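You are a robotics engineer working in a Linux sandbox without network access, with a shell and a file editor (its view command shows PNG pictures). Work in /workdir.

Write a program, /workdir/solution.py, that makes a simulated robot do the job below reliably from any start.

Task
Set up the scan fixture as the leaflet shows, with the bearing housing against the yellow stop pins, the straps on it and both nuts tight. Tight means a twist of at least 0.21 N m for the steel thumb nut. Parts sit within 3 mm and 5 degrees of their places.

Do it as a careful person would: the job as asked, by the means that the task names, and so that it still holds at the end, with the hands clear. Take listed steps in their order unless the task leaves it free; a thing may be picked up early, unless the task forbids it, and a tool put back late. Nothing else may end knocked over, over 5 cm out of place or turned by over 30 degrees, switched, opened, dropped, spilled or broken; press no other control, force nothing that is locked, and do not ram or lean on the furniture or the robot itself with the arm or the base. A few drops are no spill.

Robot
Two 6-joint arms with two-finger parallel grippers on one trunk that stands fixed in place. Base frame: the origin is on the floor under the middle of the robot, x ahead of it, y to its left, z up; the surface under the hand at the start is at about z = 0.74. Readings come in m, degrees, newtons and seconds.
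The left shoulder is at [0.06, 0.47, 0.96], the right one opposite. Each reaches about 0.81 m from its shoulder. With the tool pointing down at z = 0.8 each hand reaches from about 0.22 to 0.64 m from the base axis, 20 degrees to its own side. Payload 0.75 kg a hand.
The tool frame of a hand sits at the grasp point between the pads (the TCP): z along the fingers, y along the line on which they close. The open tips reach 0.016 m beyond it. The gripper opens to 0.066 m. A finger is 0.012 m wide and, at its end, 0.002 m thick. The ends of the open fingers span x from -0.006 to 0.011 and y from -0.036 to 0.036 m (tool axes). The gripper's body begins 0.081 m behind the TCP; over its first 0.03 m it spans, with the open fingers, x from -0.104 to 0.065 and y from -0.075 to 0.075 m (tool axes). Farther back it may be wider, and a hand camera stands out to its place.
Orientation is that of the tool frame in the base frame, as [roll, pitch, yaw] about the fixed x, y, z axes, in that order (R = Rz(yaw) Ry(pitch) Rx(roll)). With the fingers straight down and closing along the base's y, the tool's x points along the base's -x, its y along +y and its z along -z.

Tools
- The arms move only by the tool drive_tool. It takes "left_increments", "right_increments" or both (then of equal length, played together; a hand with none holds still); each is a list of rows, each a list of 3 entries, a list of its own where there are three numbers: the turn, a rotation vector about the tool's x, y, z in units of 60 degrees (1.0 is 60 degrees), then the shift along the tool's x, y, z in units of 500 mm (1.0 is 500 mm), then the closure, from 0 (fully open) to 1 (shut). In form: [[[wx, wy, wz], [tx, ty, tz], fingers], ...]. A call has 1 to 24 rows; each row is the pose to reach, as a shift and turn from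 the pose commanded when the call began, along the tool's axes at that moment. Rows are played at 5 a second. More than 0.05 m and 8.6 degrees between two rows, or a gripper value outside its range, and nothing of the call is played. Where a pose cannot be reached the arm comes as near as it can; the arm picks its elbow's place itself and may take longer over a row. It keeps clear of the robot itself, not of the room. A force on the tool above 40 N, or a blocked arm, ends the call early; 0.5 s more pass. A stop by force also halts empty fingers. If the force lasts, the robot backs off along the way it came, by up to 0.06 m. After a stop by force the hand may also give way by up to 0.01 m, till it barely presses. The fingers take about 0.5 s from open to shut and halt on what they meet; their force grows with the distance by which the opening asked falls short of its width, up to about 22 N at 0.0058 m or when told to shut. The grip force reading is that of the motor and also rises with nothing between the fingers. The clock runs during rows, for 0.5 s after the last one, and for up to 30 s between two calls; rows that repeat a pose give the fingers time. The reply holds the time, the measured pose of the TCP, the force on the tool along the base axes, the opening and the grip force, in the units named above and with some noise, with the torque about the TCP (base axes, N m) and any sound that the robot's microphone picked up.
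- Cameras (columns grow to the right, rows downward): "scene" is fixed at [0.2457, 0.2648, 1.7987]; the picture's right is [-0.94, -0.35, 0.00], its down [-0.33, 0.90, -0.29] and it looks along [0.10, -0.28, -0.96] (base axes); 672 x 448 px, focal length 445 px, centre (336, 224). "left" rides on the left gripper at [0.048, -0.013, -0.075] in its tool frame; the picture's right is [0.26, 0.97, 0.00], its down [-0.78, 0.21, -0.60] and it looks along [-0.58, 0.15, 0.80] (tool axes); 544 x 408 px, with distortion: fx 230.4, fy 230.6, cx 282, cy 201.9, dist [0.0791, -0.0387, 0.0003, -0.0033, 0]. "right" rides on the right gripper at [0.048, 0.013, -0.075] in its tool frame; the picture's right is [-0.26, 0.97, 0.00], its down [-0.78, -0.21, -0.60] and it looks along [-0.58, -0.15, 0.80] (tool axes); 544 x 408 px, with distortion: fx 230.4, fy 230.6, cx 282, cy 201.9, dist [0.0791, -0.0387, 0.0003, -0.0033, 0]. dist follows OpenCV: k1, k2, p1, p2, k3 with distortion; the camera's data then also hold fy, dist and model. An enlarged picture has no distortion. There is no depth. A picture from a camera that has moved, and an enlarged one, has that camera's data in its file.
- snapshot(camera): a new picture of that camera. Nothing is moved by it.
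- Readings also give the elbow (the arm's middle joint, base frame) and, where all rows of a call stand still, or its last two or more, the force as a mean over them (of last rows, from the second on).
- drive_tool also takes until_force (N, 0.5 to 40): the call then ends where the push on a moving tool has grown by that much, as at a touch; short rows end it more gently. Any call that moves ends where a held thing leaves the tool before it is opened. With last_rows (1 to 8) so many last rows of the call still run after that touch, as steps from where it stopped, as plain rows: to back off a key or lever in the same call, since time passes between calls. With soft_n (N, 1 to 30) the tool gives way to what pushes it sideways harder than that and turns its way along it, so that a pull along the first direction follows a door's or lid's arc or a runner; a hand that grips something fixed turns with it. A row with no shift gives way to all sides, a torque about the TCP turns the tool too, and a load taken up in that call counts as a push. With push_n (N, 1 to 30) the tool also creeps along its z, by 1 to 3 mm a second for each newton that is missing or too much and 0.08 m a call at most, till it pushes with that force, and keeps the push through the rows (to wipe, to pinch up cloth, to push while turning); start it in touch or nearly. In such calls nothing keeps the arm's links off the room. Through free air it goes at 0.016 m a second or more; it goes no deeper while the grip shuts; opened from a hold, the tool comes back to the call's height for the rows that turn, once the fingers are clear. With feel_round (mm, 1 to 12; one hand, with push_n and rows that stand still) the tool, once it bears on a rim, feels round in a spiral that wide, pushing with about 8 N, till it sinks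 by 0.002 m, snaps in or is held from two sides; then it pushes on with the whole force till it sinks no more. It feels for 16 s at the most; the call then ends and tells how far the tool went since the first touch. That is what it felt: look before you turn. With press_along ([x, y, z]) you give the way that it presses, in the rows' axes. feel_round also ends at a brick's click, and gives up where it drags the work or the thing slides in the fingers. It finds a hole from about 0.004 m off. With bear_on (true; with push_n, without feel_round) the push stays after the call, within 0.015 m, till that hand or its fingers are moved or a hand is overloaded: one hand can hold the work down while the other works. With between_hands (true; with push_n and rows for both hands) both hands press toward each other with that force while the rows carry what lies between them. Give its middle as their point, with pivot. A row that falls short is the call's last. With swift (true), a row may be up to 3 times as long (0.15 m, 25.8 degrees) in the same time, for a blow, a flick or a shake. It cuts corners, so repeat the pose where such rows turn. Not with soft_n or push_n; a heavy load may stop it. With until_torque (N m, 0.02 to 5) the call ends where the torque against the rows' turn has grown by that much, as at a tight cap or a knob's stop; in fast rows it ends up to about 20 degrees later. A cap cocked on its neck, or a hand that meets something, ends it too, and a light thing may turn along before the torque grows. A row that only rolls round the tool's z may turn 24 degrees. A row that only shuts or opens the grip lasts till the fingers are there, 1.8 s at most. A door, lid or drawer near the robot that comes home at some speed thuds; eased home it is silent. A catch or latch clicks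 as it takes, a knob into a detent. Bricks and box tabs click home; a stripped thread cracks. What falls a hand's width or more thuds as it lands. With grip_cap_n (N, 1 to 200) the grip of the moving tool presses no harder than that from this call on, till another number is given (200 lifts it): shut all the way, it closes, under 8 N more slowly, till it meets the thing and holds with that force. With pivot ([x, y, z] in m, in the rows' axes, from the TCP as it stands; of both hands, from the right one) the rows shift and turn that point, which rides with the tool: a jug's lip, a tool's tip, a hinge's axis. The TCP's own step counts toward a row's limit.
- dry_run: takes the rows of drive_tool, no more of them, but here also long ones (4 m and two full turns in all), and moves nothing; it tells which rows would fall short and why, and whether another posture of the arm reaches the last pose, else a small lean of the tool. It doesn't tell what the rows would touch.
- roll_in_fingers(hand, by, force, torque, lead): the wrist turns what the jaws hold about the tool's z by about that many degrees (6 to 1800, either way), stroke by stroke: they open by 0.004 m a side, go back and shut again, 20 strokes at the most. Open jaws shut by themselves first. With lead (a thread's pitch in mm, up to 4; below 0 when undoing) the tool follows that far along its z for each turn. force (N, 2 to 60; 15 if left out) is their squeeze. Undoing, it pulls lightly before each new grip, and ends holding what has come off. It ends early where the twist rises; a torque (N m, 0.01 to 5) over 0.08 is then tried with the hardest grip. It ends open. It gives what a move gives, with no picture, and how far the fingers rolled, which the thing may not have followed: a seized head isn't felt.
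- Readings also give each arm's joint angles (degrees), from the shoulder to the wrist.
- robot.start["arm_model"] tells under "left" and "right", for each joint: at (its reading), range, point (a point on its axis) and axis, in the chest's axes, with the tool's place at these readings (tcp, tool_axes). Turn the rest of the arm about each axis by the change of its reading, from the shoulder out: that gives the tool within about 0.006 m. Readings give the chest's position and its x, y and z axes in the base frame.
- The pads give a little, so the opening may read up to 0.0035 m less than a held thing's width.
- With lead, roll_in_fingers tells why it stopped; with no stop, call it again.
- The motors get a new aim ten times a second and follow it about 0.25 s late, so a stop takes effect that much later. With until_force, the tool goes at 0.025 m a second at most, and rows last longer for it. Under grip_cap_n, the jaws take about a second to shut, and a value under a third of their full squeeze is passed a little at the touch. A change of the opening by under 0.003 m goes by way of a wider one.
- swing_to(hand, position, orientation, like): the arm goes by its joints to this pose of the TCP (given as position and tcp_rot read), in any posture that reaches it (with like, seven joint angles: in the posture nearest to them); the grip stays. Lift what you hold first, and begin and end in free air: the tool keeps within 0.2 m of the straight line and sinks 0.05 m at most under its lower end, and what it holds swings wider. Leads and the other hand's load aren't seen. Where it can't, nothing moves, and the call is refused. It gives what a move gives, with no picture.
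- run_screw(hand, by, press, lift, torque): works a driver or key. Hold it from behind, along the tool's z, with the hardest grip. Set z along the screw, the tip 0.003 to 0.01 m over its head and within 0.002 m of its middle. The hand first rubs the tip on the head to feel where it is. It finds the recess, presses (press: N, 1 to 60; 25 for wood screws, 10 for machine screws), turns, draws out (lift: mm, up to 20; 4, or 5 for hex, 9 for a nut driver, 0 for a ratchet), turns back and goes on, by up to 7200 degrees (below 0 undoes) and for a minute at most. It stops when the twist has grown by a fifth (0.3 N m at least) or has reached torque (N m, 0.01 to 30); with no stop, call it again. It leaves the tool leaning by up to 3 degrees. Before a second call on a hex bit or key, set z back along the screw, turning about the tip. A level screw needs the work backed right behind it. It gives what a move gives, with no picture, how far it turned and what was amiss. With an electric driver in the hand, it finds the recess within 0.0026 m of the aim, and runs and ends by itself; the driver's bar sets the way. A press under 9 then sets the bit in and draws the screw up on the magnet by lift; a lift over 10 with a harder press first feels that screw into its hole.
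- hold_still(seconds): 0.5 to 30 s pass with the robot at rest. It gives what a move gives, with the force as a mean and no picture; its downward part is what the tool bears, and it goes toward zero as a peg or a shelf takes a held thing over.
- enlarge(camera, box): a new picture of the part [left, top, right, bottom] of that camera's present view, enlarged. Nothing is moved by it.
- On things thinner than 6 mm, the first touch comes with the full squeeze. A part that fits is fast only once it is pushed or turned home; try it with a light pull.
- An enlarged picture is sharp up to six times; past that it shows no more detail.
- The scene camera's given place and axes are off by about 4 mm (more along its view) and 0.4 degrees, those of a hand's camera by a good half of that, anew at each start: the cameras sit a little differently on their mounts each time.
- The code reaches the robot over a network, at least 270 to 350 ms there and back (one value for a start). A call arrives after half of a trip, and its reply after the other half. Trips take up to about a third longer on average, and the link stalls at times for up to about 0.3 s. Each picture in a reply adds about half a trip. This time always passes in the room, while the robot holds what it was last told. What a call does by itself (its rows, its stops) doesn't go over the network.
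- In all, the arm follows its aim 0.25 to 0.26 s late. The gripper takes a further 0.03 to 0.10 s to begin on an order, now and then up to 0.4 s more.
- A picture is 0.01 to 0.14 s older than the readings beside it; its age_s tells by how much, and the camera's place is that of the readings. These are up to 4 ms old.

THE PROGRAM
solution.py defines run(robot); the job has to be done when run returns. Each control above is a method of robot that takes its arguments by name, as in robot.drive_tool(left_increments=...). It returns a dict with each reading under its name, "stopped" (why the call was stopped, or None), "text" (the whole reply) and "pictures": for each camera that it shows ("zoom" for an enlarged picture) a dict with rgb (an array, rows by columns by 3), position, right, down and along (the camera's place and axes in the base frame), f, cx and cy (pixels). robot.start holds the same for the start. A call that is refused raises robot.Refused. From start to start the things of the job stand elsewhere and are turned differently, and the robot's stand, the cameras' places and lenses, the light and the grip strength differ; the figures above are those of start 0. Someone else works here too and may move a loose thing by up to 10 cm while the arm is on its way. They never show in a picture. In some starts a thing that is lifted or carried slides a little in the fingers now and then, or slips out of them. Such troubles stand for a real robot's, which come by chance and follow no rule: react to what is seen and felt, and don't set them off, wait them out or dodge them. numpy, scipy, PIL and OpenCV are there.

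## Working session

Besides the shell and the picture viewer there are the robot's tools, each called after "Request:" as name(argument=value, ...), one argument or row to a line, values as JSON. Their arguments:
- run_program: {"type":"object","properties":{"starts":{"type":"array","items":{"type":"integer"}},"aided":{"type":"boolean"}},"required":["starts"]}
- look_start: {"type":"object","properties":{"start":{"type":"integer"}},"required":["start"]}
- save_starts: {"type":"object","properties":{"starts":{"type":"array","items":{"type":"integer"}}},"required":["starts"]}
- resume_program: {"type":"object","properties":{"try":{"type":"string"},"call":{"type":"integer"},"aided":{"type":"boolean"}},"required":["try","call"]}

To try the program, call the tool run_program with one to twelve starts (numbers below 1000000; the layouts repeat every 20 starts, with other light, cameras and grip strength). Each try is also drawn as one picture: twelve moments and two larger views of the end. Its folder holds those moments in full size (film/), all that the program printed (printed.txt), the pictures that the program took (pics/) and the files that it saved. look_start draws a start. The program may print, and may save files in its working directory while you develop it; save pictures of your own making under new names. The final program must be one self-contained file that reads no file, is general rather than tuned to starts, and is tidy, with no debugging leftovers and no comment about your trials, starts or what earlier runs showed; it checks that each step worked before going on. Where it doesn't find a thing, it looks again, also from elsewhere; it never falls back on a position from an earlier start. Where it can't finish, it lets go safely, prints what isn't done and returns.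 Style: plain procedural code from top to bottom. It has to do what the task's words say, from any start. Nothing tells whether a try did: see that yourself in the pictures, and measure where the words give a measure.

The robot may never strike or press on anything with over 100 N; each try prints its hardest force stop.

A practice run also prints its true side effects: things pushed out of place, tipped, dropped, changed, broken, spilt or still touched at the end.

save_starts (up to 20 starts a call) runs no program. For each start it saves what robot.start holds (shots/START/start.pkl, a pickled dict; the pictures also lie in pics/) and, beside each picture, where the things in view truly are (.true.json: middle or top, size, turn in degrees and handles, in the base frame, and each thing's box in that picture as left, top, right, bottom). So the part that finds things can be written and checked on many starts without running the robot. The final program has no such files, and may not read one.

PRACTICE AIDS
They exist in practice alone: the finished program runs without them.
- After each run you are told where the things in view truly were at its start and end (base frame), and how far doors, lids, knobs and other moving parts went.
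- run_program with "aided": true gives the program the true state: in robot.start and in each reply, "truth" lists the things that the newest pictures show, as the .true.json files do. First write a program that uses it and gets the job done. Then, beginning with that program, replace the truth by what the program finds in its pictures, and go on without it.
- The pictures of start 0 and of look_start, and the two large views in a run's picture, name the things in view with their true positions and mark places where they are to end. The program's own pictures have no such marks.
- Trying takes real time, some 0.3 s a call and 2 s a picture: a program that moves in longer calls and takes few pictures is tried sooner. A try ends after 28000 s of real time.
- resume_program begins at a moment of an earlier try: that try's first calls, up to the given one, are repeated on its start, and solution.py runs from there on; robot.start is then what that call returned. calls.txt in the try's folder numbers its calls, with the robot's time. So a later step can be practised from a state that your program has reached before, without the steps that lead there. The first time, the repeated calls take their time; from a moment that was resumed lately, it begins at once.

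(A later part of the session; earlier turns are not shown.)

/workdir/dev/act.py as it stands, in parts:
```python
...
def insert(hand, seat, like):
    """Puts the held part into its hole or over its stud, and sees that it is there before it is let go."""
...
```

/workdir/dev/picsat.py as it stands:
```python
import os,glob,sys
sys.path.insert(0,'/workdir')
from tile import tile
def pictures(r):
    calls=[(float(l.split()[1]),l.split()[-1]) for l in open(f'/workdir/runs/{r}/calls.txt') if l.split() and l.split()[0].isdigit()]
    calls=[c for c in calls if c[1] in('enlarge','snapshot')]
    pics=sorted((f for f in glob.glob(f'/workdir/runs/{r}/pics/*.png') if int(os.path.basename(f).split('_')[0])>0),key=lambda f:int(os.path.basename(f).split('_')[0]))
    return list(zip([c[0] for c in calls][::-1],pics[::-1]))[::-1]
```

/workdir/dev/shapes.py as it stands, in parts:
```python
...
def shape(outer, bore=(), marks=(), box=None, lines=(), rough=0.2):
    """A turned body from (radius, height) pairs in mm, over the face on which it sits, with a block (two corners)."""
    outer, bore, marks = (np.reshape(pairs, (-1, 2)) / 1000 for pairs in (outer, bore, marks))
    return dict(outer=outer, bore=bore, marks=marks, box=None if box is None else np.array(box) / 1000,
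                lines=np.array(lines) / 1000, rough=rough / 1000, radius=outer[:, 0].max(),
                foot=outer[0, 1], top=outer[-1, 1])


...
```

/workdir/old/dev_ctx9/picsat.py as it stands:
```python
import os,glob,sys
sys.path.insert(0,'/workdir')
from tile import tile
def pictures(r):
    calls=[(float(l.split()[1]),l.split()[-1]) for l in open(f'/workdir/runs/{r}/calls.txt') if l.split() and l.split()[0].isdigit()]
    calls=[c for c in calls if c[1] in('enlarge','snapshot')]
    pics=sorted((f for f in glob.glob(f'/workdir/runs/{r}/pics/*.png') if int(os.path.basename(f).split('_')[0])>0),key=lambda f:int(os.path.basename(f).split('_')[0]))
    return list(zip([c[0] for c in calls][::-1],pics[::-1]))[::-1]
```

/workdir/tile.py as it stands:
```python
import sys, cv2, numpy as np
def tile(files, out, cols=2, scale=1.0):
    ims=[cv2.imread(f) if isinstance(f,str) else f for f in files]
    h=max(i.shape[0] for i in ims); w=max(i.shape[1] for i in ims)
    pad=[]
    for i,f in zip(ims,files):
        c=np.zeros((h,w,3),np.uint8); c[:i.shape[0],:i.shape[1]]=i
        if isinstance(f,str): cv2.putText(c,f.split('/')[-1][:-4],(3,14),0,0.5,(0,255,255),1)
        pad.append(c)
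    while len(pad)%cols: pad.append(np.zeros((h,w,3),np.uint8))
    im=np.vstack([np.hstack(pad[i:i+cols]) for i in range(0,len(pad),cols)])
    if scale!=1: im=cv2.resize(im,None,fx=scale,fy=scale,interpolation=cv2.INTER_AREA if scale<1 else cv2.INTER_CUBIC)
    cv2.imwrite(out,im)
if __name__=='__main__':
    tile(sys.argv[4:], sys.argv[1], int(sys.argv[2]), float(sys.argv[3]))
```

Request:
run_program(
  starts=[160,161,162,163,164,165,166,167,168,169,170,171],
)

```text
start 160: the program ran to its end; ended at 1518 s after 731 calls; force stops 0; side effects: none; picture: runs/030_start160/film.png
truly, at the start (base frame, m): red standoff middle [0.439, 0.291, 0.769], turned -114.0 degrees; rest button middle [0.393, 0.311, 0.762], turned -114.0 degrees; yellow stop pin middle [0.441, -0.216, 0.781], turned -106.0 degrees; red standoff middle [0.42, 0.247, 0.769], turned -114.0 degrees; rest button middle [0.374, 0.267, 0.762], turned -114.0 degrees; yellow stop pin middle [0.427, -0.263, 0.781], turned -106.0 degrees; red standoff middle [0.401, 0.203, 0.769], turned -114.0 degrees; rest button middle [0.355, 0.223, 0.762], turned -114.0 degrees; yellow stop pin middle [0.414, -0.309, 0.781], turned -106.0 degrees; white target post middle [0.393, -0.202, 0.774], turned -106.0 degrees; white target post middle [0.379, -0.249, 0.774], turned -106.0 degrees; white target post middle [0.366, -0.295, 0.774], turned -106.0 degrees; white target post middle [0.352, -0.341, 0.774], turned -106.0 degrees; bearing housing middle [0.596, 0.293, 0.76], turned -69.0 degrees; clamp sleeve middle [0.542, -0.216, 0.762], turned -106.0 degrees; green clamp strap middle [0.617, -0.208, 0.745], turned -98.0 degrees
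truly, at the end (base frame, m): yellow stop pin middle [0.638, -0.04, 0.777], turned -114.0 degrees; yellow stop pin middle [0.598, 0.081, 0.777], turned -73.0 degrees; red standoff middle [0.598, 0.0, 0.763], turned -137.0 degrees; yellow stop pin middle [0.639, 0.04, 0.777], turned -107.0 degrees; white target post middle [0.638, -0.12, 0.769], turned -157.0 degrees; white target post middle [0.478, -0.12, 0.769], turned -101.0 degrees; white target post middle [0.478, 0.12, 0.769], turned -123.0 degrees; white target post middle [0.638, 0.12, 0.769], turned -97.0 degrees; bearing housing middle [0.559, 0.001, 0.814], turned -90.0 degrees; clamp sleeve middle [0.518, -0.1, 0.778], turned -95.0 degrees; green clamp strap middle [0.518, 0.081, 0.805], turned -90.0 degrees; clamp sleeve middle [0.518, 0.1, 0.778], turned -85.0 degrees; green clamp strap middle [0.518, -0.082, 0.805], turned 90.0 degrees; steel thumb nut middle [0.518, -0.1, 0.818], turned -84.0 degrees; steel thumb nut middle [0.518, 0.1, 0.818], turned -53.0 degrees; long peg block middle [0.396, -0.279, 0.75], turned -106.0 degrees
The left nut has borne 0.46 N m, as the wrist reads it.
The right nut has borne 0.50 N m, as the wrist reads it.
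The fixture is set up.

start 161: the program ran to its end; ended at 1533 s after 732 calls; force stops 0; side effects: none; picture: runs/030_start161/film.png
truly, at the start (base frame, m): red standoff middle [0.495, 0.336, 0.769], turned -107.0 degrees; rest button middle [0.447, 0.351, 0.762], turned -107.0 degrees; yellow stop pin middle [0.531, -0.216, 0.781], turned -104.0 degrees; red standoff middle [0.48, 0.29, 0.769], turned -107.0 degrees; rest button middle [0.433, 0.305, 0.762], turned -107.0 degrees; yellow stop pin middle [0.52, -0.263, 0.781], turned -104.0 degrees; red standoff middle [0.466, 0.244, 0.769], turned -107.0 degrees; rest button middle [0.418, 0.259, 0.762], turned -107.0 degrees; yellow stop pin middle [0.508, -0.309, 0.781], turned -104.0 degrees; white target post middle [0.483, -0.204, 0.774], turned -104.0 degrees; white target post middle [0.471, -0.25, 0.774], turned -104.0 degrees; white target post middle [0.459, -0.297, 0.774], turned -104.0 degrees; white target post middle [0.448, -0.343, 0.774], turned -104.0 degrees; bearing housing middle [0.643, 0.29, 0.76], turned -82.0 degrees; clamp sleeve middle [0.588, -0.215, 0.762], turned -93.0 degrees; green clamp strap middle [0.652, -0.234, 0.745], turned -105.0 degrees
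truly, at the end (base frame, m): yellow stop pin middle [0.639, -0.04, 0.777], turned -119.0 degrees; yellow stop pin middle [0.598, 0.081, 0.777], turned -69.0 degrees; red standoff middle [0.598, 0.0, 0.763], turned -129.0 degrees; yellow stop pin middle [0.638, 0.04, 0.776], turned -104.0 degrees; white target post middle [0.638, -0.12, 0.769], turned -137.0 degrees; white target post middle [0.478, -0.12, 0.769], turned -92.0 degrees; white target post middle [0.478, 0.12, 0.769], turned -113.0 degrees; white target post middle [0.638, 0.12, 0.769], turned -89.0 degrees; bearing housing middle [0.559, 0.001, 0.814], turned -89.0 degrees; clamp sleeve middle [0.518, -0.1, 0.778], turned -60.0 degrees; green clamp strap middle [0.517, 0.081, 0.805], turned -92.0 degrees; clamp sleeve middle [0.518, 0.1, 0.778], turned -32.0 degrees; green clamp strap middle [0.517, -0.082, 0.805], turned 90.0 degrees; steel thumb nut middle [0.518, 0.1, 0.818], turned -111.0 degrees; steel thumb nut middle [0.518, -0.1, 0.818], turned -90.0 degrees; short peg block middle [0.457, 0.298, 0.75], turned -107.0 degrees
The left nut has borne 0.52 N m, as the wrist reads it.
The right nut has borne 0.51 N m, as the wrist reads it.
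The fixture is set up.

start 162: the program ran to its end; ended at 1632 s after 778 calls; force stops 0; side effects: none; picture: runs/030_start162/film.png
truly, at the start (base frame, m): red standoff middle [0.408, 0.238, 0.769], turned -105.0 degrees; rest button middle [0.36, 0.251, 0.762], turned -105.0 degrees; yellow stop pin middle [0.395, -0.198, 0.781], turned -72.0 degrees; red standoff middle [0.396, 0.192, 0.769], turned -105.0 degrees; rest button middle [0.348, 0.205, 0.762], turned -105.0 degrees; yellow stop pin middle [0.41, -0.244, 0.781], turned -72.0 degrees; red standoff middle [0.384, 0.146, 0.769], turned -105.0 degrees; rest button middle [0.335, 0.158, 0.762], turned -105.0 degrees; yellow stop pin middle [0.426, -0.289, 0.781], turned -72.0 degrees; white target post middle [0.348, -0.214, 0.774], turned -72.0 degrees; white target post middle [0.363, -0.26, 0.774], turned -72.0 degrees; white target post middle [0.378, -0.305, 0.774], turned -72.0 degrees; white target post middle [0.393, -0.351, 0.774], turned -72.0 degrees; bearing housing middle [0.628, 0.325, 0.76], turned -101.0 degrees; clamp sleeve middle [0.615, -0.2, 0.762], turned -89.0 degrees; green clamp strap middle [0.545, -0.215, 0.745], turned -122.0 degrees
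truly, at the end (base frame, m): yellow stop pin middle [0.598, 0.081, 0.777], turned -50.0 degrees; yellow stop pin middle [0.638, 0.04, 0.776], turned -81.0 degrees; yellow stop pin middle [0.638, -0.04, 0.776], turned -111.0 degrees; white target post middle [0.478, -0.12, 0.769], turned -73.0 degrees; white target post middle [0.638, -0.12, 0.769], turned -105.0 degrees; white target post middle [0.478, 0.12, 0.769], turned -53.0 degrees; white target post middle [0.638, 0.12, 0.769], turned 2.0 degrees; bearing housing middle [0.558, 0.001, 0.814], turned -90.0 degrees; clamp sleeve middle [0.519, -0.1, 0.778], turned -77.0 degrees; green clamp strap middle [0.518, 0.081, 0.805], turned -90.0 degrees; clamp sleeve middle [0.518, 0.1, 0.778], turned -43.0 degrees; green clamp strap middle [0.518, -0.081, 0.805], turned 91.0 degrees; steel thumb nut middle [0.518, -0.1, 0.818], turned -103.0 degrees; steel thumb nut middle [0.518, 0.1, 0.818], turned -86.0 degrees; long peg block middle [0.394, -0.275, 0.75], turned -72.0 degrees; short peg block middle [0.372, 0.199, 0.75], turned -105.0 degrees
The left nut has borne 0.52 N m, as the wrist reads it.
The right nut has borne 0.58 N m, as the wrist reads it.
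The fixture is set up.

start 163: the program ran to its end; ended at 1595 s after 730 calls; force stops 0; side effects: none; picture: runs/030_start163/film.png
truly, at the start (base frame, m): red standoff middle [0.426, 0.177, 0.769], turned -103.0 degrees; rest button middle [0.377, 0.188, 0.762], turned -103.0 degrees; yellow stop pin middle [0.509, -0.244, 0.781], turned -92.0 degrees; red standoff middle [0.415, 0.13, 0.769], turned -103.0 degrees; rest button middle [0.366, 0.141, 0.762], turned -103.0 degrees; yellow stop pin middle [0.507, -0.292, 0.781], turned -92.0 degrees; red standoff middle [0.404, 0.083, 0.769], turned -103.0 degrees; rest button middle [0.355, 0.095, 0.762], turned -103.0 degrees; yellow stop pin middle [0.505, -0.34, 0.781], turned -92.0 degrees; white target post middle [0.459, -0.242, 0.774], turned -92.0 degrees; white target post middle [0.457, -0.29, 0.774], turned -92.0 degrees; white target post middle [0.455, -0.338, 0.774], turned -92.0 degrees; white target post middle [0.453, -0.386, 0.774], turned -92.0 degrees; bearing housing middle [0.602, 0.286, 0.76], turned -77.0 degrees; clamp sleeve middle [0.697, -0.141, 0.762], turned -127.0 degrees; green clamp strap middle [0.705, -0.22, 0.745], turned -106.0 degrees
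truly, at the end (base frame, m): yellow stop pin middle [0.638, -0.04, 0.776], turned -112.0 degrees; yellow stop pin middle [0.598, 0.081, 0.777], turned -52.0 degrees; yellow stop pin middle [0.638, 0.04, 0.776], turned -80.0 degrees; white target post middle [0.478, -0.12, 0.769], turned -82.0 degrees; white target post middle [0.638, -0.12, 0.769], turned -116.0 degrees; white target post middle [0.478, 0.12, 0.769], turned -47.0 degrees; white target post middle [0.638, 0.12, 0.769], turned -1.0 degrees; bearing housing middle [0.558, 0.002, 0.814], turned -90.0 degrees; clamp sleeve middle [0.519, -0.1, 0.778], turned -145.0 degrees; green clamp strap middle [0.519, -0.081, 0.805], turned 90.0 degrees; clamp sleeve middle [0.518, 0.1, 0.778], turned -31.0 degrees; green clamp strap middle [0.518, 0.082, 0.805], turned -91.0 degrees; steel thumb nut middle [0.518, 0.1, 0.818], turned -60.0 degrees; steel thumb nut middle [0.518, -0.1, 0.818], turned -89.0 degrees; long peg block middle [0.481, -0.315, 0.75], turned -92.0 degrees; short peg block middle [0.391, 0.136, 0.75], turned -103.0 degrees
The left nut has borne 0.47 N m, as the wrist reads it.
The right nut has borne 0.57 N m, as the wrist reads it.
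The fixture is set up.

start 164: the program ran to its end; ended at 1725 s after 824 calls; force stops 0; side effects: none; picture: runs/030_start164/film.png
truly, at the start (base frame, m): red standoff middle [0.422, 0.164, 0.769], turned -127.0 degrees; rest button middle [0.382, 0.194, 0.762], turned -127.0 degrees; yellow stop pin middle [0.397, -0.162, 0.781], turned -80.0 degrees; red standoff middle [0.393, 0.126, 0.769], turned -127.0 degrees; rest button middle [0.353, 0.156, 0.762], turned -127.0 degrees; yellow stop pin middle [0.406, -0.21, 0.781], turned -80.0 degrees; red standoff middle [0.364, 0.087, 0.769], turned -127.0 degrees; rest button middle [0.324, 0.117, 0.762], turned -127.0 degrees; yellow stop pin middle [0.414, -0.257, 0.781], turned -80.0 degrees; white target post middle [0.348, -0.171, 0.774], turned -80.0 degrees; white target post middle [0.356, -0.218, 0.774], turned -80.0 degrees; white target post middle [0.365, -0.266, 0.774], turned -80.0 degrees; white target post middle [0.373, -0.313, 0.774], turned -80.0 degrees; bearing housing middle [0.568, 0.259, 0.76], turned -96.0 degrees; clamp sleeve middle [0.585, -0.205, 0.762], turned -87.0 degrees; green clamp strap middle [0.654, -0.208, 0.745], turned -96.0 degrees
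truly, at the end (base frame, m): yellow stop pin middle [0.638, 0.04, 0.776], turned -56.0 degrees; yellow stop pin middle [0.638, -0.04, 0.777], turned -47.0 degrees; yellow stop pin middle [0.598, 0.081, 0.777], turned -50.0 degrees; white target post middle [0.638, 0.12, 0.769], turned -45.0 degrees; white target post middle [0.478, 0.12, 0.769], turned -77.0 degrees; white target post middle [0.638, -0.12, 0.769], turned -45.0 degrees; white target post middle [0.478, -0.12, 0.769], turned -65.0 degrees; bearing housing middle [0.559, 0.002, 0.814], turned -90.0 degrees; clamp sleeve middle [0.518, -0.1, 0.778], turned -75.0 degrees; green clamp strap middle [0.517, -0.081, 0.805], turned 90.0 degrees; clamp sleeve middle [0.518, 0.1, 0.778], turned -69.0 degrees; green clamp strap middle [0.518, 0.081, 0.805], turned -90.0 degrees; steel thumb nut middle [0.518, 0.1, 0.818], turned -58.0 degrees; steel thumb nut middle [0.518, -0.1, 0.818], turned -81.0 degrees; long peg block middle [0.385, -0.238, 0.75], turned -80.0 degrees; short peg block middle [0.373, 0.141, 0.75], turned -127.0 degrees
The left nut has borne 0.55 N m, as the wrist reads it.
The right nut has borne 0.51 N m, as the wrist reads it.
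The fixture is set up.

start 165: the program ran to its end; ended at 1602 s after 734 calls; force stops 0; side effects: none; picture: runs/030_start165/film.png
truly, at the start (base frame, m): red standoff middle [0.426, 0.194, 0.769], turned -103.0 degrees; rest button middle [0.377, 0.205, 0.762], turned -103.0 degrees; yellow stop pin middle [0.444, -0.238, 0.781], turned -76.0 degrees; red standoff middle [0.415, 0.147, 0.769], turned -103.0 degrees; rest button middle [0.367, 0.158, 0.762], turned -103.0 degrees; yellow stop pin middle [0.455, -0.285, 0.781], turned -76.0 degrees; red standoff middle [0.405, 0.1, 0.769], turned -103.0 degrees; rest button middle [0.356, 0.111, 0.762], turned -103.0 degrees; yellow stop pin middle [0.467, -0.331, 0.781], turned -76.0 degrees; white target post middle [0.396, -0.25, 0.774], turned -76.0 degrees; white target post middle [0.407, -0.296, 0.774], turned -76.0 degrees; white target post middle [0.418, -0.343, 0.774], turned -76.0 degrees; white target post middle [0.429, -0.39, 0.774], turned -76.0 degrees; bearing housing middle [0.624, 0.307, 0.76], turned -58.0 degrees; clamp sleeve middle [0.549, -0.184, 0.762], turned -75.0 degrees; green clamp strap middle [0.671, -0.197, 0.745], turned -125.0 degrees
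truly, at the end (base frame, m): yellow stop pin middle [0.638, 0.04, 0.776], turned -85.0 degrees; yellow stop pin middle [0.598, 0.081, 0.777], turned -43.0 degrees; yellow stop pin middle [0.639, -0.04, 0.777], turned -129.0 degrees; white target post middle [0.478, -0.12, 0.769], turned -69.0 degrees; white target post middle [0.638, -0.12, 0.769], turned -113.0 degrees; white target post middle [0.478, 0.12, 0.769], turned -51.0 degrees; white target post middle [0.638, 0.12, 0.769], turned -7.0 degrees; bearing housing middle [0.559, 0.0, 0.814], turned -89.0 degrees; clamp sleeve middle [0.518, 0.099, 0.778], turned -32.0 degrees; green clamp strap middle [0.517, -0.081, 0.805], turned 90.0 degrees; clamp sleeve middle [0.518, -0.101, 0.778], turned -39.0 degrees; green clamp strap middle [0.518, 0.081, 0.805], turned -90.0 degrees; steel thumb nut middle [0.518, 0.1, 0.818], turned -48.0 degrees; steel thumb nut middle [0.518, -0.1, 0.818], turned -85.0 degrees; long peg block middle [0.437, -0.314, 0.75], turned -76.0 degrees; short peg block middle [0.391, 0.152, 0.75], turned -103.0 degrees
The left nut has borne 0.53 N m, as the wrist reads it.
The right nut has borne 0.54 N m, as the wrist reads it.
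The fixture is set up.

start 166: the program ran to its end; ended at 1664 s after 772 calls; force stops 0; side effects: none; picture: runs/030_start166/film.png
truly, at the start (base frame, m): rest button middle [0.417, 0.298, 0.762], turned -58.0 degrees; yellow stop pin middle [0.444, -0.223, 0.781], turned -76.0 degrees; red standoff middle [0.484, 0.284, 0.769], turned -58.0 degrees; rest button middle [0.442, 0.257, 0.762], turned -58.0 degrees; yellow stop pin middle [0.455, -0.27, 0.781], turned -76.0 degrees; red standoff middle [0.51, 0.243, 0.769], turned -58.0 degrees; rest button middle [0.467, 0.216, 0.762], turned -58.0 degrees; yellow stop pin middle [0.467, -0.316, 0.781], turned -76.0 degrees; white target post middle [0.395, -0.235, 0.774], turned -76.0 degrees; white target post middle [0.407, -0.282, 0.774], turned -76.0 degrees; white target post middle [0.418, -0.328, 0.774], turned -76.0 degrees; white target post middle [0.43, -0.375, 0.774], turned -76.0 degrees; bearing housing middle [0.643, 0.239, 0.76], turned -88.0 degrees; clamp sleeve middle [0.606, -0.183, 0.762], turned -97.0 degrees; green clamp strap middle [0.676, -0.212, 0.745], turned -112.0 degrees; clamp sleeve middle [0.535, -0.192, 0.762], turned -111.0 degrees
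truly, at the end (base frame, m): red standoff middle [0.598, 0.0, 0.763], turned -100.0 degrees; yellow stop pin middle [0.638, -0.04, 0.776], turned -42.0 degrees; yellow stop pin middle [0.639, 0.04, 0.777], turned -53.0 degrees; yellow stop pin middle [0.598, 0.08, 0.777], turned -37.0 degrees; white target post middle [0.638, 0.12, 0.769], turned -108.0 degrees; white target post middle [0.638, -0.12, 0.769], turned -33.0 degrees; white target post middle [0.478, -0.12, 0.769], turned -59.0 degrees; white target post middle [0.478, 0.12, 0.769], turned -76.0 degrees; bearing housing middle [0.559, 0.001, 0.814], turned -91.0 degrees; clamp sleeve middle [0.519, -0.1, 0.778], turned -85.0 degrees; green clamp strap middle [0.516, 0.081, 0.805], turned -92.0 degrees; clamp sleeve middle [0.519, 0.1, 0.778], turned -61.0 degrees; green clamp strap middle [0.518, -0.081, 0.805], turned 90.0 degrees; steel thumb nut middle [0.518, 0.1, 0.818], turned -87.0 degrees; steel thumb nut middle [0.518, -0.1, 0.818], turned -55.0 degrees; long peg block middle [0.437, -0.299, 0.75], turned -76.0 degrees
Recovering: the strap slipped out of the fingers.
Recovering: looking for a strap.
The left nut has borne 0.53 N m, as the wrist reads it.
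The right nut has borne 0.52 N m, as the wrist reads it.
The fixture is set up.

start 167: the program ran to its end; ended at 1710 s after 785 calls; force stops 0; side effects: none; picture: runs/030_start167/film.png
truly, at the start (base frame, m): red standoff middle [0.437, 0.284, 0.769], turned -86.0 degrees; rest button middle [0.387, 0.28, 0.762], turned -86.0 degrees; yellow stop pin middle [0.428, -0.171, 0.781], turned -120.0 degrees; red standoff middle [0.44, 0.236, 0.769], turned -86.0 degrees; rest button middle [0.39, 0.233, 0.762], turned -86.0 degrees; yellow stop pin middle [0.404, -0.213, 0.781], turned -120.0 degrees; red standoff middle [0.443, 0.188, 0.769], turned -86.0 degrees; rest button middle [0.393, 0.185, 0.762], turned -86.0 degrees; yellow stop pin middle [0.38, -0.255, 0.781], turned -120.0 degrees; white target post middle [0.385, -0.147, 0.774], turned -120.0 degrees; white target post middle [0.361, -0.188, 0.774], turned -120.0 degrees; white target post middle [0.337, -0.23, 0.774], turned -120.0 degrees; white target post middle [0.313, -0.272, 0.774], turned -120.0 degrees; bearing housing middle [0.622, 0.288, 0.76], turned -103.0 degrees; clamp sleeve middle [0.585, -0.221, 0.762], turned -61.0 degrees; green clamp strap middle [0.651, -0.234, 0.745], turned -117.0 degrees
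truly, at the end (base frame, m): red standoff middle [0.518, 0.04, 0.763], turned -92.0 degrees; yellow stop pin middle [0.638, 0.04, 0.777], turned -110.0 degrees; yellow stop pin middle [0.598, 0.081, 0.777], turned -95.0 degrees; red standoff middle [0.518, -0.04, 0.763], turned -58.0 degrees; yellow stop pin middle [0.638, -0.04, 0.776], turned -142.0 degrees; white target post middle [0.638, 0.12, 0.769], turned -88.0 degrees; white target post middle [0.478, 0.12, 0.769], turned -65.0 degrees; white target post middle [0.478, -0.12, 0.769], turned -121.0 degrees; white target post middle [0.638, -0.12, 0.769], turned -166.0 degrees; bearing housing middle [0.559, 0.002, 0.814], turned -90.0 degrees; clamp sleeve middle [0.518, -0.1, 0.778], turned -47.0 degrees; green clamp strap middle [0.518, 0.081, 0.805], turned -90.0 degrees; clamp sleeve middle [0.518, 0.099, 0.778], turned -58.0 degrees; green clamp strap middle [0.518, -0.081, 0.805], turned 90.0 degrees; steel thumb nut middle [0.518, -0.1, 0.818], turned -101.0 degrees; steel thumb nut middle [0.518, 0.1, 0.818], turned -71.0 degrees
Recovering: looking for a strap.
The left nut has borne 0.47 N m, as the wrist reads it.
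The right nut has borne 0.52 N m, as the wrist reads it.
The fixture is set up.

start 168: the program ran to its end; ended at 1419 s after 677 calls; force stops 0; side effects: none; picture: runs/030_start168/film.png
truly, at the start (base frame, m): red standoff middle [0.527, 0.332, 0.769], turned -95.0 degrees; rest button middle [0.478, 0.336, 0.762], turned -95.0 degrees; yellow stop pin middle [0.428, -0.198, 0.781], turned -86.0 degrees; red standoff middle [0.523, 0.284, 0.769], turned -95.0 degrees; rest button middle [0.473, 0.288, 0.762], turned -95.0 degrees; yellow stop pin middle [0.431, -0.246, 0.781], turned -86.0 degrees; red standoff middle [0.519, 0.236, 0.769], turned -95.0 degrees; rest button middle [0.469, 0.24, 0.762], turned -95.0 degrees; yellow stop pin middle [0.435, -0.294, 0.781], turned -86.0 degrees; white target post middle [0.378, -0.202, 0.774], turned -86.0 degrees; white target post middle [0.381, -0.249, 0.774], turned -86.0 degrees; white target post middle [0.385, -0.297, 0.774], turned -86.0 degrees; white target post middle [0.388, -0.345, 0.774], turned -86.0 degrees; bearing housing middle [0.653, 0.246, 0.76], turned -90.0 degrees; clamp sleeve middle [0.579, -0.186, 0.762], turned -62.0 degrees; green clamp strap middle [0.584, -0.273, 0.745], turned -84.0 degrees
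truly, at the end (base frame, m): yellow stop pin middle [0.638, -0.04, 0.776], turned -56.0 degrees; red standoff middle [0.518, -0.04, 0.763], turned -150.0 degrees; yellow stop pin middle [0.598, 0.081, 0.777], turned -56.0 degrees; red standoff middle [0.598, 0.0, 0.763], turned -132.0 degrees; yellow stop pin middle [0.638, 0.04, 0.776], turned -52.0 degrees; white target post middle [0.638, 0.12, 0.769], turned -83.0 degrees; white target post middle [0.478, -0.12, 0.769], turned -80.0 degrees; white target post middle [0.638, -0.12, 0.769], turned -121.0 degrees; white target post middle [0.478, 0.12, 0.769], turned -92.0 degrees; bearing housing middle [0.558, 0.002, 0.814], turned -90.0 degrees; clamp sleeve middle [0.518, -0.1, 0.778], turned -51.0 degrees; green clamp strap middle [0.518, 0.081, 0.805], turned -91.0 degrees; clamp sleeve middle [0.518, 0.1, 0.778], turned -27.0 degrees; green clamp strap middle [0.518, -0.082, 0.805], turned 90.0 degrees; steel thumb nut middle [0.518, -0.1, 0.818], turned -64.0 degrees; steel thumb nut middle [0.518, 0.1, 0.818], turned -27.0 degrees
The left nut has borne 0.56 N m, as the wrist reads it.
The right nut has borne 0.53 N m, as the wrist reads it.
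The fixture is set up.

start 169: the program ran to its end; ended at 1516 s after 746 calls; force stops 0; side effects: none; picture: runs/030_start169/film.png
truly, at the start (base frame, m): red standoff middle [0.482, 0.305, 0.769], turned -89.0 degrees; yellow stop pin middle [0.407, -0.173, 0.781], turned -77.0 degrees; red standoff middle [0.484, 0.257, 0.769], turned -89.0 degrees; rest button middle [0.434, 0.256, 0.762], turned -89.0 degrees; yellow stop pin middle [0.418, -0.22, 0.781], turned -77.0 degrees; red standoff middle [0.485, 0.209, 0.769], turned -89.0 degrees; rest button middle [0.435, 0.208, 0.762], turned -89.0 degrees; yellow stop pin middle [0.429, -0.267, 0.781], turned -77.0 degrees; white target post middle [0.358, -0.184, 0.774], turned -77.0 degrees; white target post middle [0.369, -0.231, 0.774], turned -77.0 degrees; white target post middle [0.38, -0.278, 0.774], turned -77.0 degrees; white target post middle [0.391, -0.325, 0.774], turned -77.0 degrees; bearing housing middle [0.64, 0.31, 0.76], turned -97.0 degrees; clamp sleeve middle [0.495, -0.218, 0.762], turned -75.0 degrees; green clamp strap middle [0.626, -0.207, 0.745], turned -71.0 degrees; clamp sleeve middle [0.556, -0.288, 0.762], turned -101.0 degrees
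truly, at the end (base frame, m): yellow stop pin middle [0.638, 0.04, 0.776], turned -58.0 degrees; red standoff middle [0.598, 0.0, 0.763], turned -112.0 degrees; yellow stop pin middle [0.638, -0.04, 0.776], turned -45.0 degrees; yellow stop pin middle [0.598, 0.081, 0.777], turned -42.0 degrees; white target post middle [0.638, 0.12, 0.769], turned -63.0 degrees; white target post middle [0.478, -0.12, 0.769], turned -75.0 degrees; white target post middle [0.478, 0.12, 0.769], turned -86.0 degrees; bearing housing middle [0.558, 0.001, 0.814], turned -90.0 degrees; clamp sleeve middle [0.518, 0.1, 0.778], turned -31.0 degrees; clamp sleeve middle [0.518, -0.1, 0.778], turned -82.0 degrees; green clamp strap middle [0.519, 0.081, 0.805], turned -90.0 degrees; steel thumb nut middle [0.518, 0.1, 0.818], turned -63.0 degrees; long peg block middle [0.399, -0.249, 0.75], turned -77.0 degrees; short peg block middle [0.459, 0.257, 0.75], turned -89.0 degrees
The left nut has borne 0.52 N m, as the wrist reads it.
The right nut has borne 0.64 N m, as the wrist reads it.
The fixture is set up.

start 170: the program ran to its end; ended at 1705 s after 778 calls; force stops 1, the hardest at 40 N; side effects: none; picture: runs/030_start170/film.png
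truly, at the start (base frame, m): red standoff middle [0.493, 0.307, 0.769], turned -92.0 degrees; rest button middle [0.443, 0.309, 0.762], turned -92.0 degrees; yellow stop pin middle [0.416, -0.175, 0.781], turned -106.0 degrees; red standoff middle [0.491, 0.259, 0.769], turned -92.0 degrees; rest button middle [0.441, 0.261, 0.762], turned -92.0 degrees; yellow stop pin middle [0.403, -0.221, 0.781], turned -106.0 degrees; red standoff middle [0.489, 0.211, 0.769], turned -92.0 degrees; rest button middle [0.439, 0.213, 0.762], turned -92.0 degrees; yellow stop pin middle [0.39, -0.267, 0.781], turned -106.0 degrees; white target post middle [0.368, -0.161, 0.774], turned -106.0 degrees; white target post middle [0.355, -0.207, 0.774], turned -106.0 degrees; white target post middle [0.342, -0.254, 0.774], turned -106.0 degrees; white target post middle [0.328, -0.3, 0.774], turned -106.0 degrees; bearing housing middle [0.637, 0.282, 0.76], turned -86.0 degrees; clamp sleeve middle [0.609, -0.214, 0.762], turned -92.0 degrees; green clamp strap middle [0.68, -0.217, 0.745], turned -105.0 degrees
truly, at the end (base frame, m): yellow stop pin middle [0.638, -0.04, 0.776], turned -140.0 degrees; yellow stop pin middle [0.598, 0.08, 0.777], turned -71.0 degrees; yellow stop pin middle [0.638, 0.04, 0.776], turned -121.0 degrees; white target post middle [0.638, 0.12, 0.769], turned -73.0 degrees; white target post middle [0.638, -0.12, 0.769], turned -156.0 degrees; white target post middle [0.478, -0.12, 0.769], turned -103.0 degrees; white target post middle [0.478, 0.12, 0.769], turned -133.0 degrees; bearing housing middle [0.558, 0.001, 0.814], turned -90.0 degrees; clamp sleeve middle [0.518, -0.1, 0.778], turned -79.0 degrees; green clamp strap middle [0.517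, 0.08, 0.805], turned -91.0 degrees; clamp sleeve middle [0.517, 0.1, 0.778], turned -52.0 degrees; green clamp strap middle [0.519, -0.081, 0.805], turned 90.0 degrees; steel thumb nut middle [0.518, 0.1, 0.818], turned -100.0 degrees; steel thumb nut middle [0.518, -0.1, 0.818], turned -131.0 degrees; long peg block middle [0.372, -0.237, 0.75], turned -106.0 degrees; short peg block middle [0.466, 0.26, 0.75], turned -93.0 degrees
Recovering: looking for a housing.
The left nut has borne 0.58 N m, as the wrist reads it.
The right nut has borne 0.59 N m, as the wrist reads it.
The fixture is set up.

start 171: the program ran to its end; ended at 1541 s after 681 calls; force stops 0; side effects: none; picture: runs/030_start171/film.png
truly, at the start (base frame, m): red standoff middle [0.469, 0.328, 0.769], turned -92.0 degrees; rest button middle [0.419, 0.33, 0.762], turned -92.0 degrees; yellow stop pin middle [0.402, -0.082, 0.781], turned -79.0 degrees; red standoff middle [0.468, 0.28, 0.769], turned -92.0 degrees; rest button middle [0.418, 0.282, 0.762], turned -92.0 degrees; yellow stop pin middle [0.411, -0.129, 0.781], turned -79.0 degrees; red standoff middle [0.466, 0.232, 0.769], turned -92.0 degrees; rest button middle [0.416, 0.234, 0.762], turned -92.0 degrees; yellow stop pin middle [0.42, -0.177, 0.781], turned -79.0 degrees; white target post middle [0.353, -0.092, 0.774], turned -79.0 degrees; white target post middle [0.362, -0.139, 0.774], turned -79.0 degrees; white target post middle [0.371, -0.186, 0.774], turned -79.0 degrees; white target post middle [0.381, -0.233, 0.774], turned -79.0 degrees; bearing housing middle [0.614, 0.302, 0.76], turned -81.0 degrees; clamp sleeve middle [0.553, -0.173, 0.762], turned -94.0 degrees; green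 clamp strap middle [0.684, -0.227, 0.745], turned -102.0 degrees
truly, at the end (base frame, m): yellow stop pin middle [0.638, 0.04, 0.776], turned -38.0 degrees; yellow stop pin middle [0.598, 0.081, 0.777], turned -55.0 degrees; yellow stop pin middle [0.638, -0.04, 0.776], turned -112.0 degrees; white target post middle [0.638, 0.12, 0.769], turned -44.0 degrees; white target post middle [0.478, 0.12, 0.769], turned -65.0 degrees; white target post middle [0.478, -0.12, 0.769], turned -84.0 degrees; white target post middle [0.638, -0.12, 0.769], turned -122.0 degrees; bearing housing middle [0.558, 0.002, 0.814], turned -90.0 degrees; clamp sleeve middle [0.518, 0.099, 0.778], turned -73.0 degrees; green clamp strap middle [0.517, 0.081, 0.805], turned -92.0 degrees; clamp sleeve middle [0.519, -0.1, 0.778], turned -82.0 degrees; green clamp strap middle [0.518, -0.081, 0.805], turned 90.0 degrees; steel thumb nut middle [0.518, 0.1, 0.818], turned -92.0 degrees; steel thumb nut middle [0.518, -0.1, 0.818], turned -60.0 degrees; short peg block middle [0.443, 0.281, 0.75], turned -92.0 degrees; long peg block middle [0.391, -0.158, 0.75], turned -79.0 degrees
Recovering: the strap has turned in the fingers.
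Recovering: looking for a strap.
The left nut has borne 0.46 N m, as the wrist reads it.
The right nut has borne 0.49 N m, as the wrist reads it.
The fixture is set up.
```

```bash
cd /workdir && python -c "
import sys
sys.path.insert(0,'dev')
from picsat import *
import cv2
P=pictures('030_start169')
i=max(k for k in range(1,len(P)) if P[k][0]-P[k-1][0]>100)
sel=P[i:i+4]+P[-8:]
ims=[]
for t,f in sel:
    im=cv2.imread(f); s=380/max(im.shape[:2]); im=cv2.resize(im,None,fx=s,fy=s,interpolation=cv2.INTER_AREA)
    cv2.putText(im,'%d s %s'%(t,f.split('/')[-1][:-4]),(3,14),0,0.5,(0,255,255),1); ims.append(im)
tile(ims,'/tmp/a169.png',4)
"; head -3 runs/030_start170/calls.txt; grep -v "drive_tool$\|enlarge$\|snapshot$" runs/030_start170/calls.txt | head -30; ls runs/030_start170/film
```

```text
1 1.3 s drive_tool
2 2.4 s swing_to
3 5.9 s drive_tool
2 2.4 s swing_to
6 9.2 s swing_to
382 819.5 s swing_to
397 861.7 s swing_to
523 1164.9 s swing_to
533 1181.7 s swing_to
555 1228.8 s swing_to
591 1290.5 s swing_to
671 1494.2 s swing_to
703 1550.6 s swing_to
00_0s.png
01_51s.png
02_102s.png
03_163s.png
04_253s.png
05_389s.png
06_601s.png
07_763s.png
08_944s.png
09_1165s.png
10_1443s.png
11_1705s.png
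```

View /tmp/a169.png

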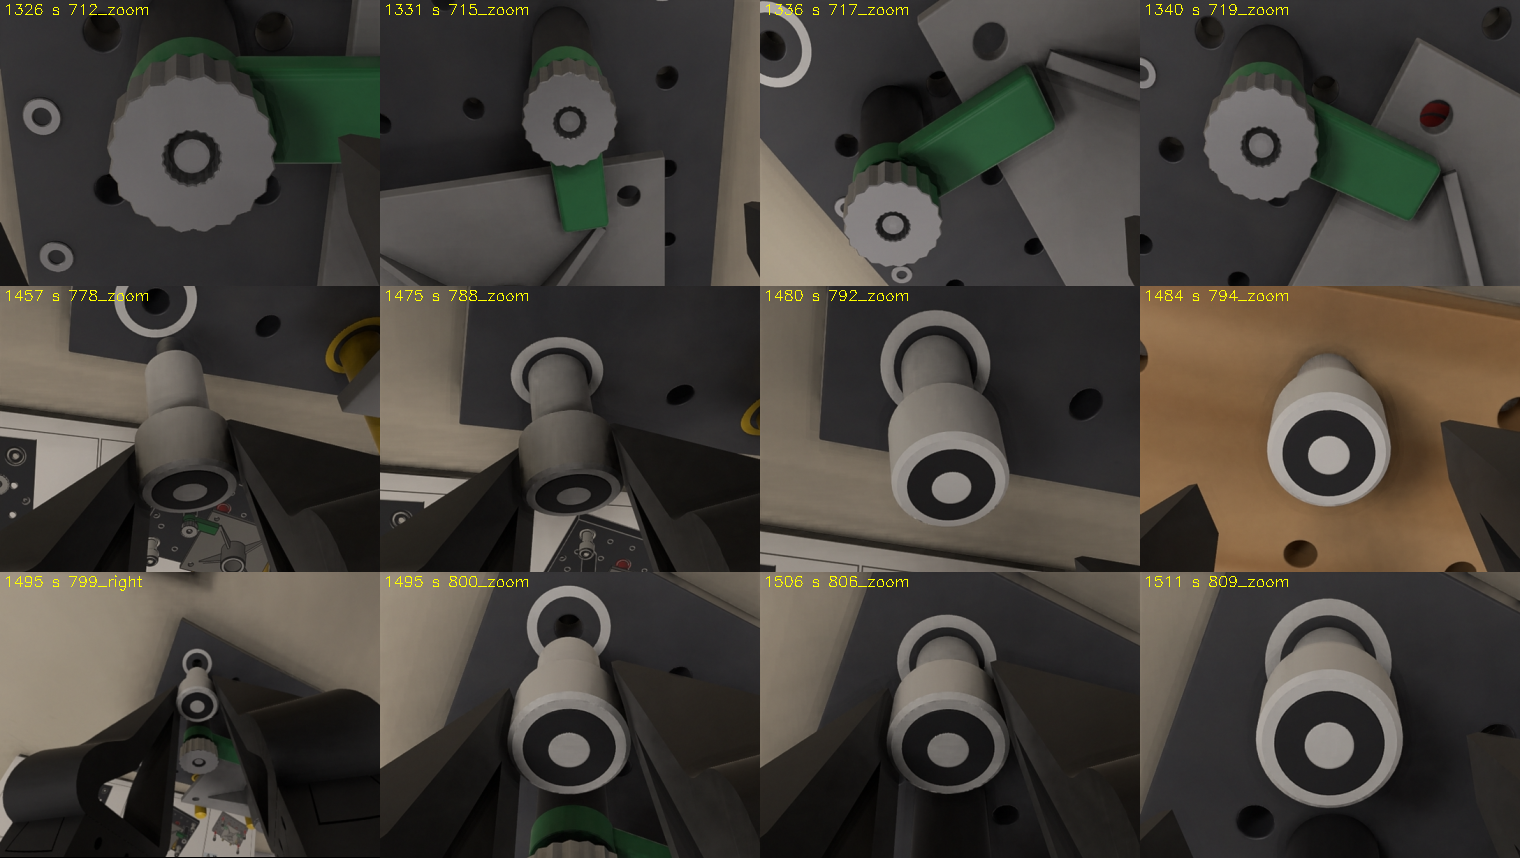

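View /workdir/runs/030_start170/film.png

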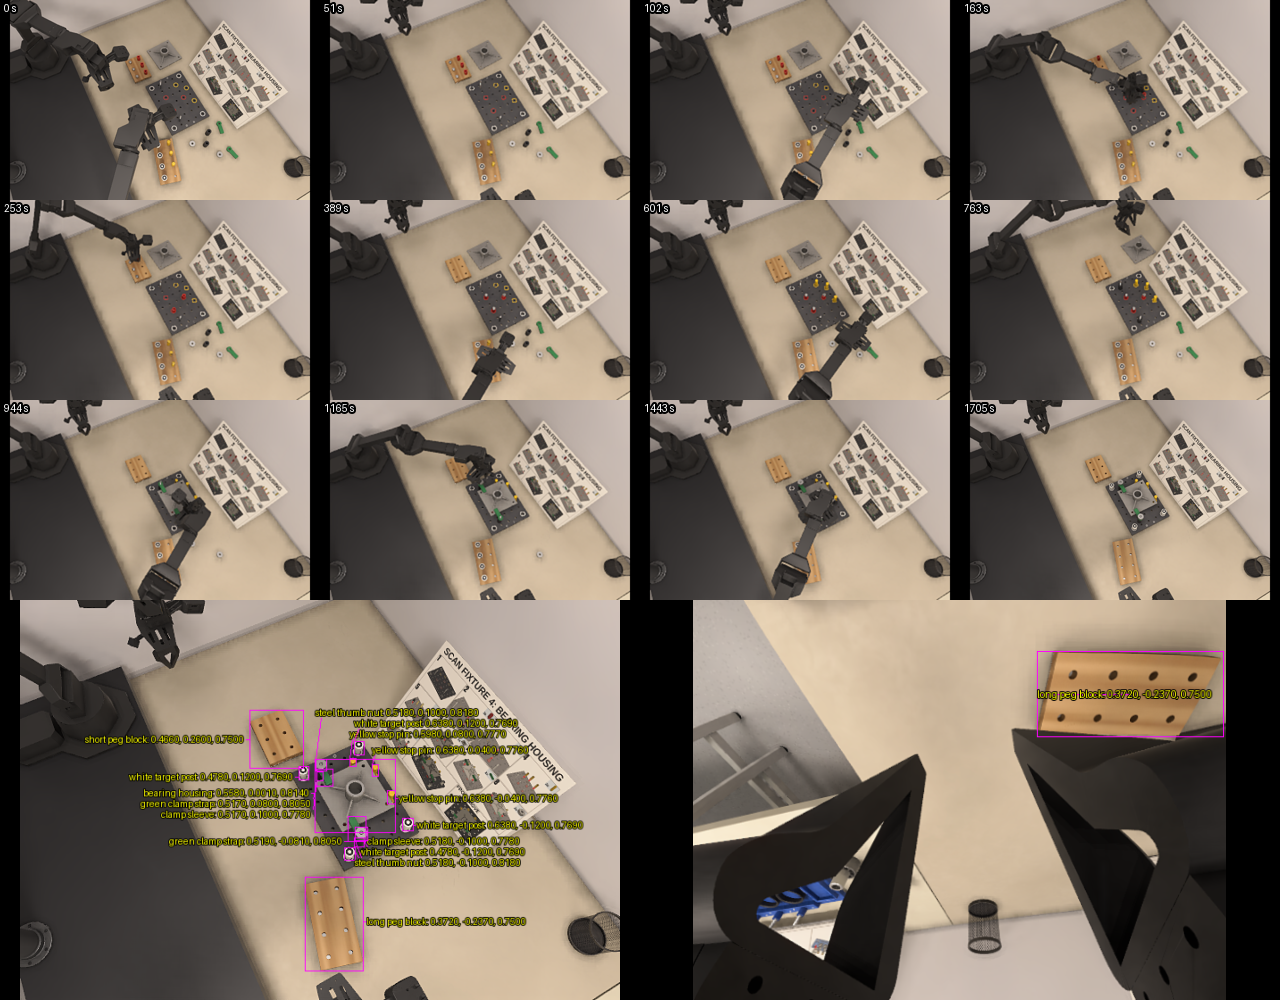

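```bash
cd /workdir && awk '$2>690 && $2<900 {print $1,$2,$4}' runs/030_start170/calls.txt | tr '\n' ';'; python -c "
import sys
sys.path.insert(0,'dev')
from picsat import *
import cv2
P=[p for p in pictures('030_start170') if 735<p[0]<880]
print(len(P))
ims=[]
for t,f in P[-30:]:
    im=cv2.imread(f); s=280/max(im.shape[:2]); im=cv2.resize(im,None,fx=s,fy=s,interpolation=cv2.INTER_AREA)
    cv2.putText(im,'%d s %s'%(t,f.split('/')[-1][:-4]),(3,14),0,0.5,(0,255,255),1); ims.append(im)
tile(ims,'/tmp/a170.png',6)
"; sed -n '/^def pin_gaps/,/^STROKE/p' solution.py; sed -n '/^def hover/,/^def nudge/p' solution.py
```

```text
348 693.9 drive_tool;349 694.3 enlarge;350 696.5 drive_tool;351 699.0 drive_tool;352 699.4 enlarge;353 703.9 drive_tool;354 708.2 drive_tool;355 708.7 enlarge;356 712.6 drive_tool;357 713.0 enlarge;358 713.5 enlarge;359 714.1 enlarge;360 714.6 snapshot;361 719.5 drive_tool;362 720.0 enlarge;363 725.3 drive_tool;364 725.6 enlarge;365 729.3 drive_tool;366 729.7 enlarge;367 762.6 drive_tool;368 763.0 enlarge;369 766.9 drive_tool;370 767.3 enlarge;371 770.3 drive_tool;372 770.7 enlarge;373 803.5 drive_tool;374 803.9 enlarge;375 807.0 drive_tool;376 808.6 drive_tool;377 810.0 drive_tool;378 811.9 drive_tool;379 813.5 drive_tool;380 815.6 drive_tool;381 818.3 drive_tool;382 819.5 swing_to;383 823.5 drive_tool;384 824.0 enlarge;385 826.6 drive_tool;386 830.3 drive_tool;387 830.6 enlarge;388 836.1 drive_tool;389 838.4 drive_tool;390 840.7 drive_tool;391 844.2 drive_tool;392 844.6 snapshot;393 848.4 drive_tool;394 848.9 snapshot;395 859.0 drive_tool;396 860.5 drive_tool;397 861.7 swing_to;398 866.6 drive_tool;399 867.0 enlarge;400 869.9 drive_tool;401 871.3 drive_tool;402 873.1 drive_tool;403 877.7 drive_tool;404 878.0 snapshot;405 878.8 enlarge;406 881.5 drive_tool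;407 883.3 drive_tool;408 884.8 drive_tool;409 887.5 drive_tool;410 890.4 drive_tool;411 890.8 enlarge;412 892.9 drive_tool;413 895.4 drive_tool;414 895.7 enlarge;11
def pin_gaps(pose):
    """How far the housing's flange in this pose is from each stop pin; below zero it leans on the pin."""
    pins = (np.array([hole_at(*cell) for cell in PIN_CELLS]) - pose[0]) @ pose[1]
    return np.abs(pins[:, :2]).max(1) - SHAPES['housing']['box'][1, 0] - SHAPES['pin']['radius']


def against_pins(pose, play, lean):
    return -lean < pin_gaps(pose).min() and pin_gaps(pose).max() < play


def lower_housing(hand, seat):
    """Sets the held housing down at the pins, anew until the readings show it there; dragging would tip the rests."""
    aim, level = np.zeros(3), held_pose(hand)[0][2]
    for attempt in range(16):
        pose = tool_for(hand, upright(np.r_[seat[0][:2] + aim[:2], level], yaw_of(seat) + aim[2]), None)
        legs = (raised(tool_pose(hand), 0.005), 0.002), (raised(pose, 0.005), 0.002), (raised(pose, -0.001), 0.0015)
        follow(hand, path_through(hand, *legs), force=-4 * UP)
        held = held_pose(hand)
        if held[0][2] > level + 0.004:
            aim[:2] -= 0.002
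        elif against_pins(held, -0.0001 + 0.00005 * attempt, 0.0012 + 0.00005 * attempt):
            break
        else:
            aim -= 0.5 * np.r_[(held[0] - seat[0])[:2], wrap(yaw_of(held) - yaw_of(seat))]
        aim = np.clip(aim, [-0.006, -0.006, -0.04], [0.003, 0.003, 0.04])
    return held


def measure_housing(hand, part):
    """Fits the housing to pictures from above, each placed by the plate's marks round it."""
    pictures = []
    for turn in (-0.5, 0.5):
        aim_camera(hand, part['pose'][0] + [0.02, 0.02, 0], turn, -12, 0.22)
        pictures.append(photograph(hand))
        learn_from_plate(pictures[-1])
    part.update(locate(pictures, part, [0.004, 0.004, 0.0003, 1e-6, 1e-6, 0.05], part['pose'][0][2]))


def land_housing(hand, seat):
    """Lowers the held housing on the buttons, a little short of the pins."""
    short = seat[0] - [0.006, 0.006, 0], seat[1]
    for _ in range(4):
        travel(hand, tool_for(hand, raised(short, 0.04), None))
        look_at_held(hand)
        move(hand, tool_for(hand, raised(short, 0.025), None), 0.005, learn=0.3)
        move(hand, tool_for(hand, short, None), 0.003, force=-2 * UP)
        look_at_held(hand)
        if (offsets('housing', held_pose(hand), short) < [0.01, 0.004, 0.07]).all():
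            return
    raise Stuck('the housing does not come down on the buttons')


def set_housing(hand, seat):
    """Puts the held housing on the buttons and against the pins, and sets it again until the pictures show it there."""
    part = S[hand]['held']
    land_housing(hand, seat)
    axes, error = tool_pose(hand)[1], np.zeros(6)
    for attempt in range(9):
        believed = lower_housing(hand, seat)
        release(hand, 'housing')
        part['pose'] = upright(np.r_[believed[0][:2], seat[0][2]], yaw_of(believed))
        measure_housing(hand, part)
        if part['match'] < 0.5:
            return lose(part)
        if against_pins(part['pose'], 0.0007 + 0.0001 * attempt, 0.002 + 0.0001 * attempt):
            return part.update(state='set')
        error += 0.4 * pose_gap(part['pose'], believed) * [1, 1, 0, 0, 0, 1]
        hover(hand, part, axes)
        if not grasp(hand, part, axes):
            return
        look_at_held(hand)
        note_grip(hand, shifted(upright(held_pose(hand)[0], yaw_of(held_pose(hand))), error))
    raise Trouble('the housing does not come to lie against the pins')


# ---------------------------------------------------------------- the nuts

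NUT_GRIP = 0.0235
NUT_OPENING = 0.042
STROKE = 2.6
def hover(hand, part, axes):
    pose = grip_pose(part['kind'], part['pose'], axes)
    travel(hand, raised(pose, max(body_of(part)[:, 2].max() + 0.028 - pose[0][2], 0.035)), opening_for(part['kind']))


def grasp(hand, part, axes):
    """Goes down on the part and grips it. Returns whether it is between the fingers."""
    kind, pose = part['kind'], grip_pose(part['kind'], part['pose'], axes)
    follow(hand, path_through(hand, (raised(pose, 0.02), 0.01), (pose, 0.005)), learn=0.3)
    if settle(hand, pose, 0.0018, 0.0011, 4)[2] > 0.004 or not shut_on(hand, kind):
        S['failed_grips'].append(pose)
        release(hand, kind)
        return False
    S[hand].update(held=part, load=0.4 * (kind == 'housing'))
    place, axes = tool_pose(hand)
    note_grip(hand, (part['pose'][0] - axes[:, 1] * ((part['pose'][0] - place) @ axes[:, 1]), part['pose'][1]))
    return True


def take(hand, part, axes):
    """Looks at the part from close by, grips it and lifts it free. Returns whether that has worked."""
    kind, (place, turned) = part['kind'], part['pose']
    hover(hand, part, axes)
    found = confirm(close_up(hand, body_of(part), 0.012), part, 0.008)
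    if not found and np.linalg.norm(place - S['doubted']) > 0.004:
        S['doubted'] = place
        lose(part)
        return False
    part.update(found or {})
    if not grasp(hand, part, part['pose'][1] @ turned.T @ axes):
        if not found or part.get('fallen'):
            lose(part)
        return False
    move(hand, raised(tool_pose(hand), rise_for(kind, part['pose']) + 0.012), 0.005)
    return True


def nudge(part):
```

View /tmp/a170.png

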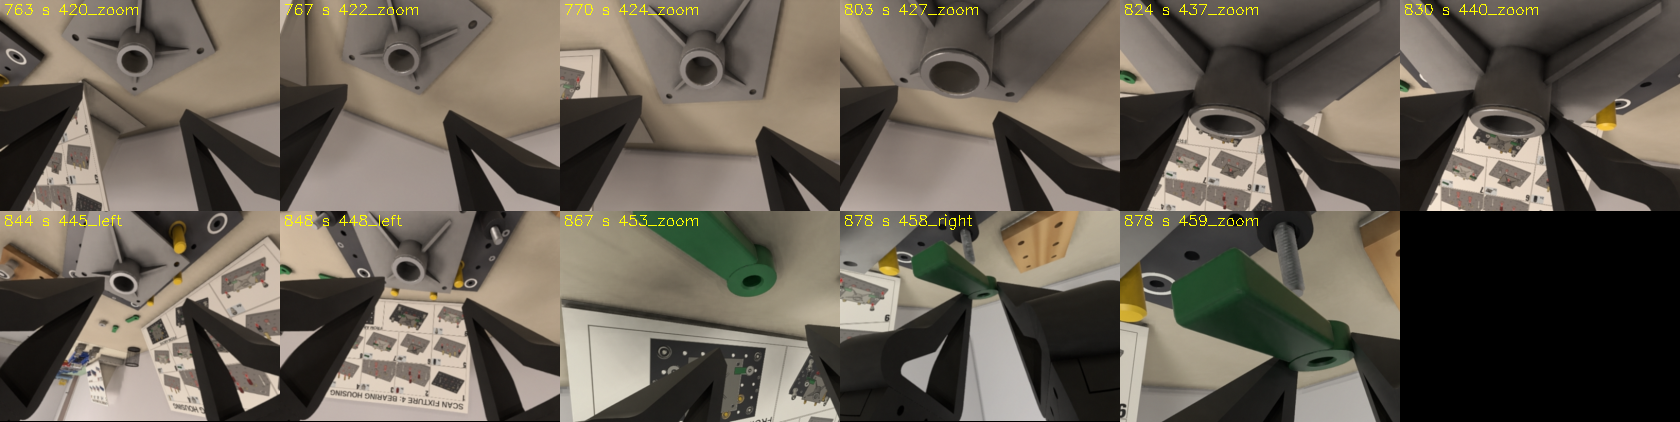

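```bash
cd /workdir && printf 'def run(robot):\n    print(robot.start["stopped"])\n    print(robot.start["text"][:900])\n' > solution.py
```

```text
(no output)
```

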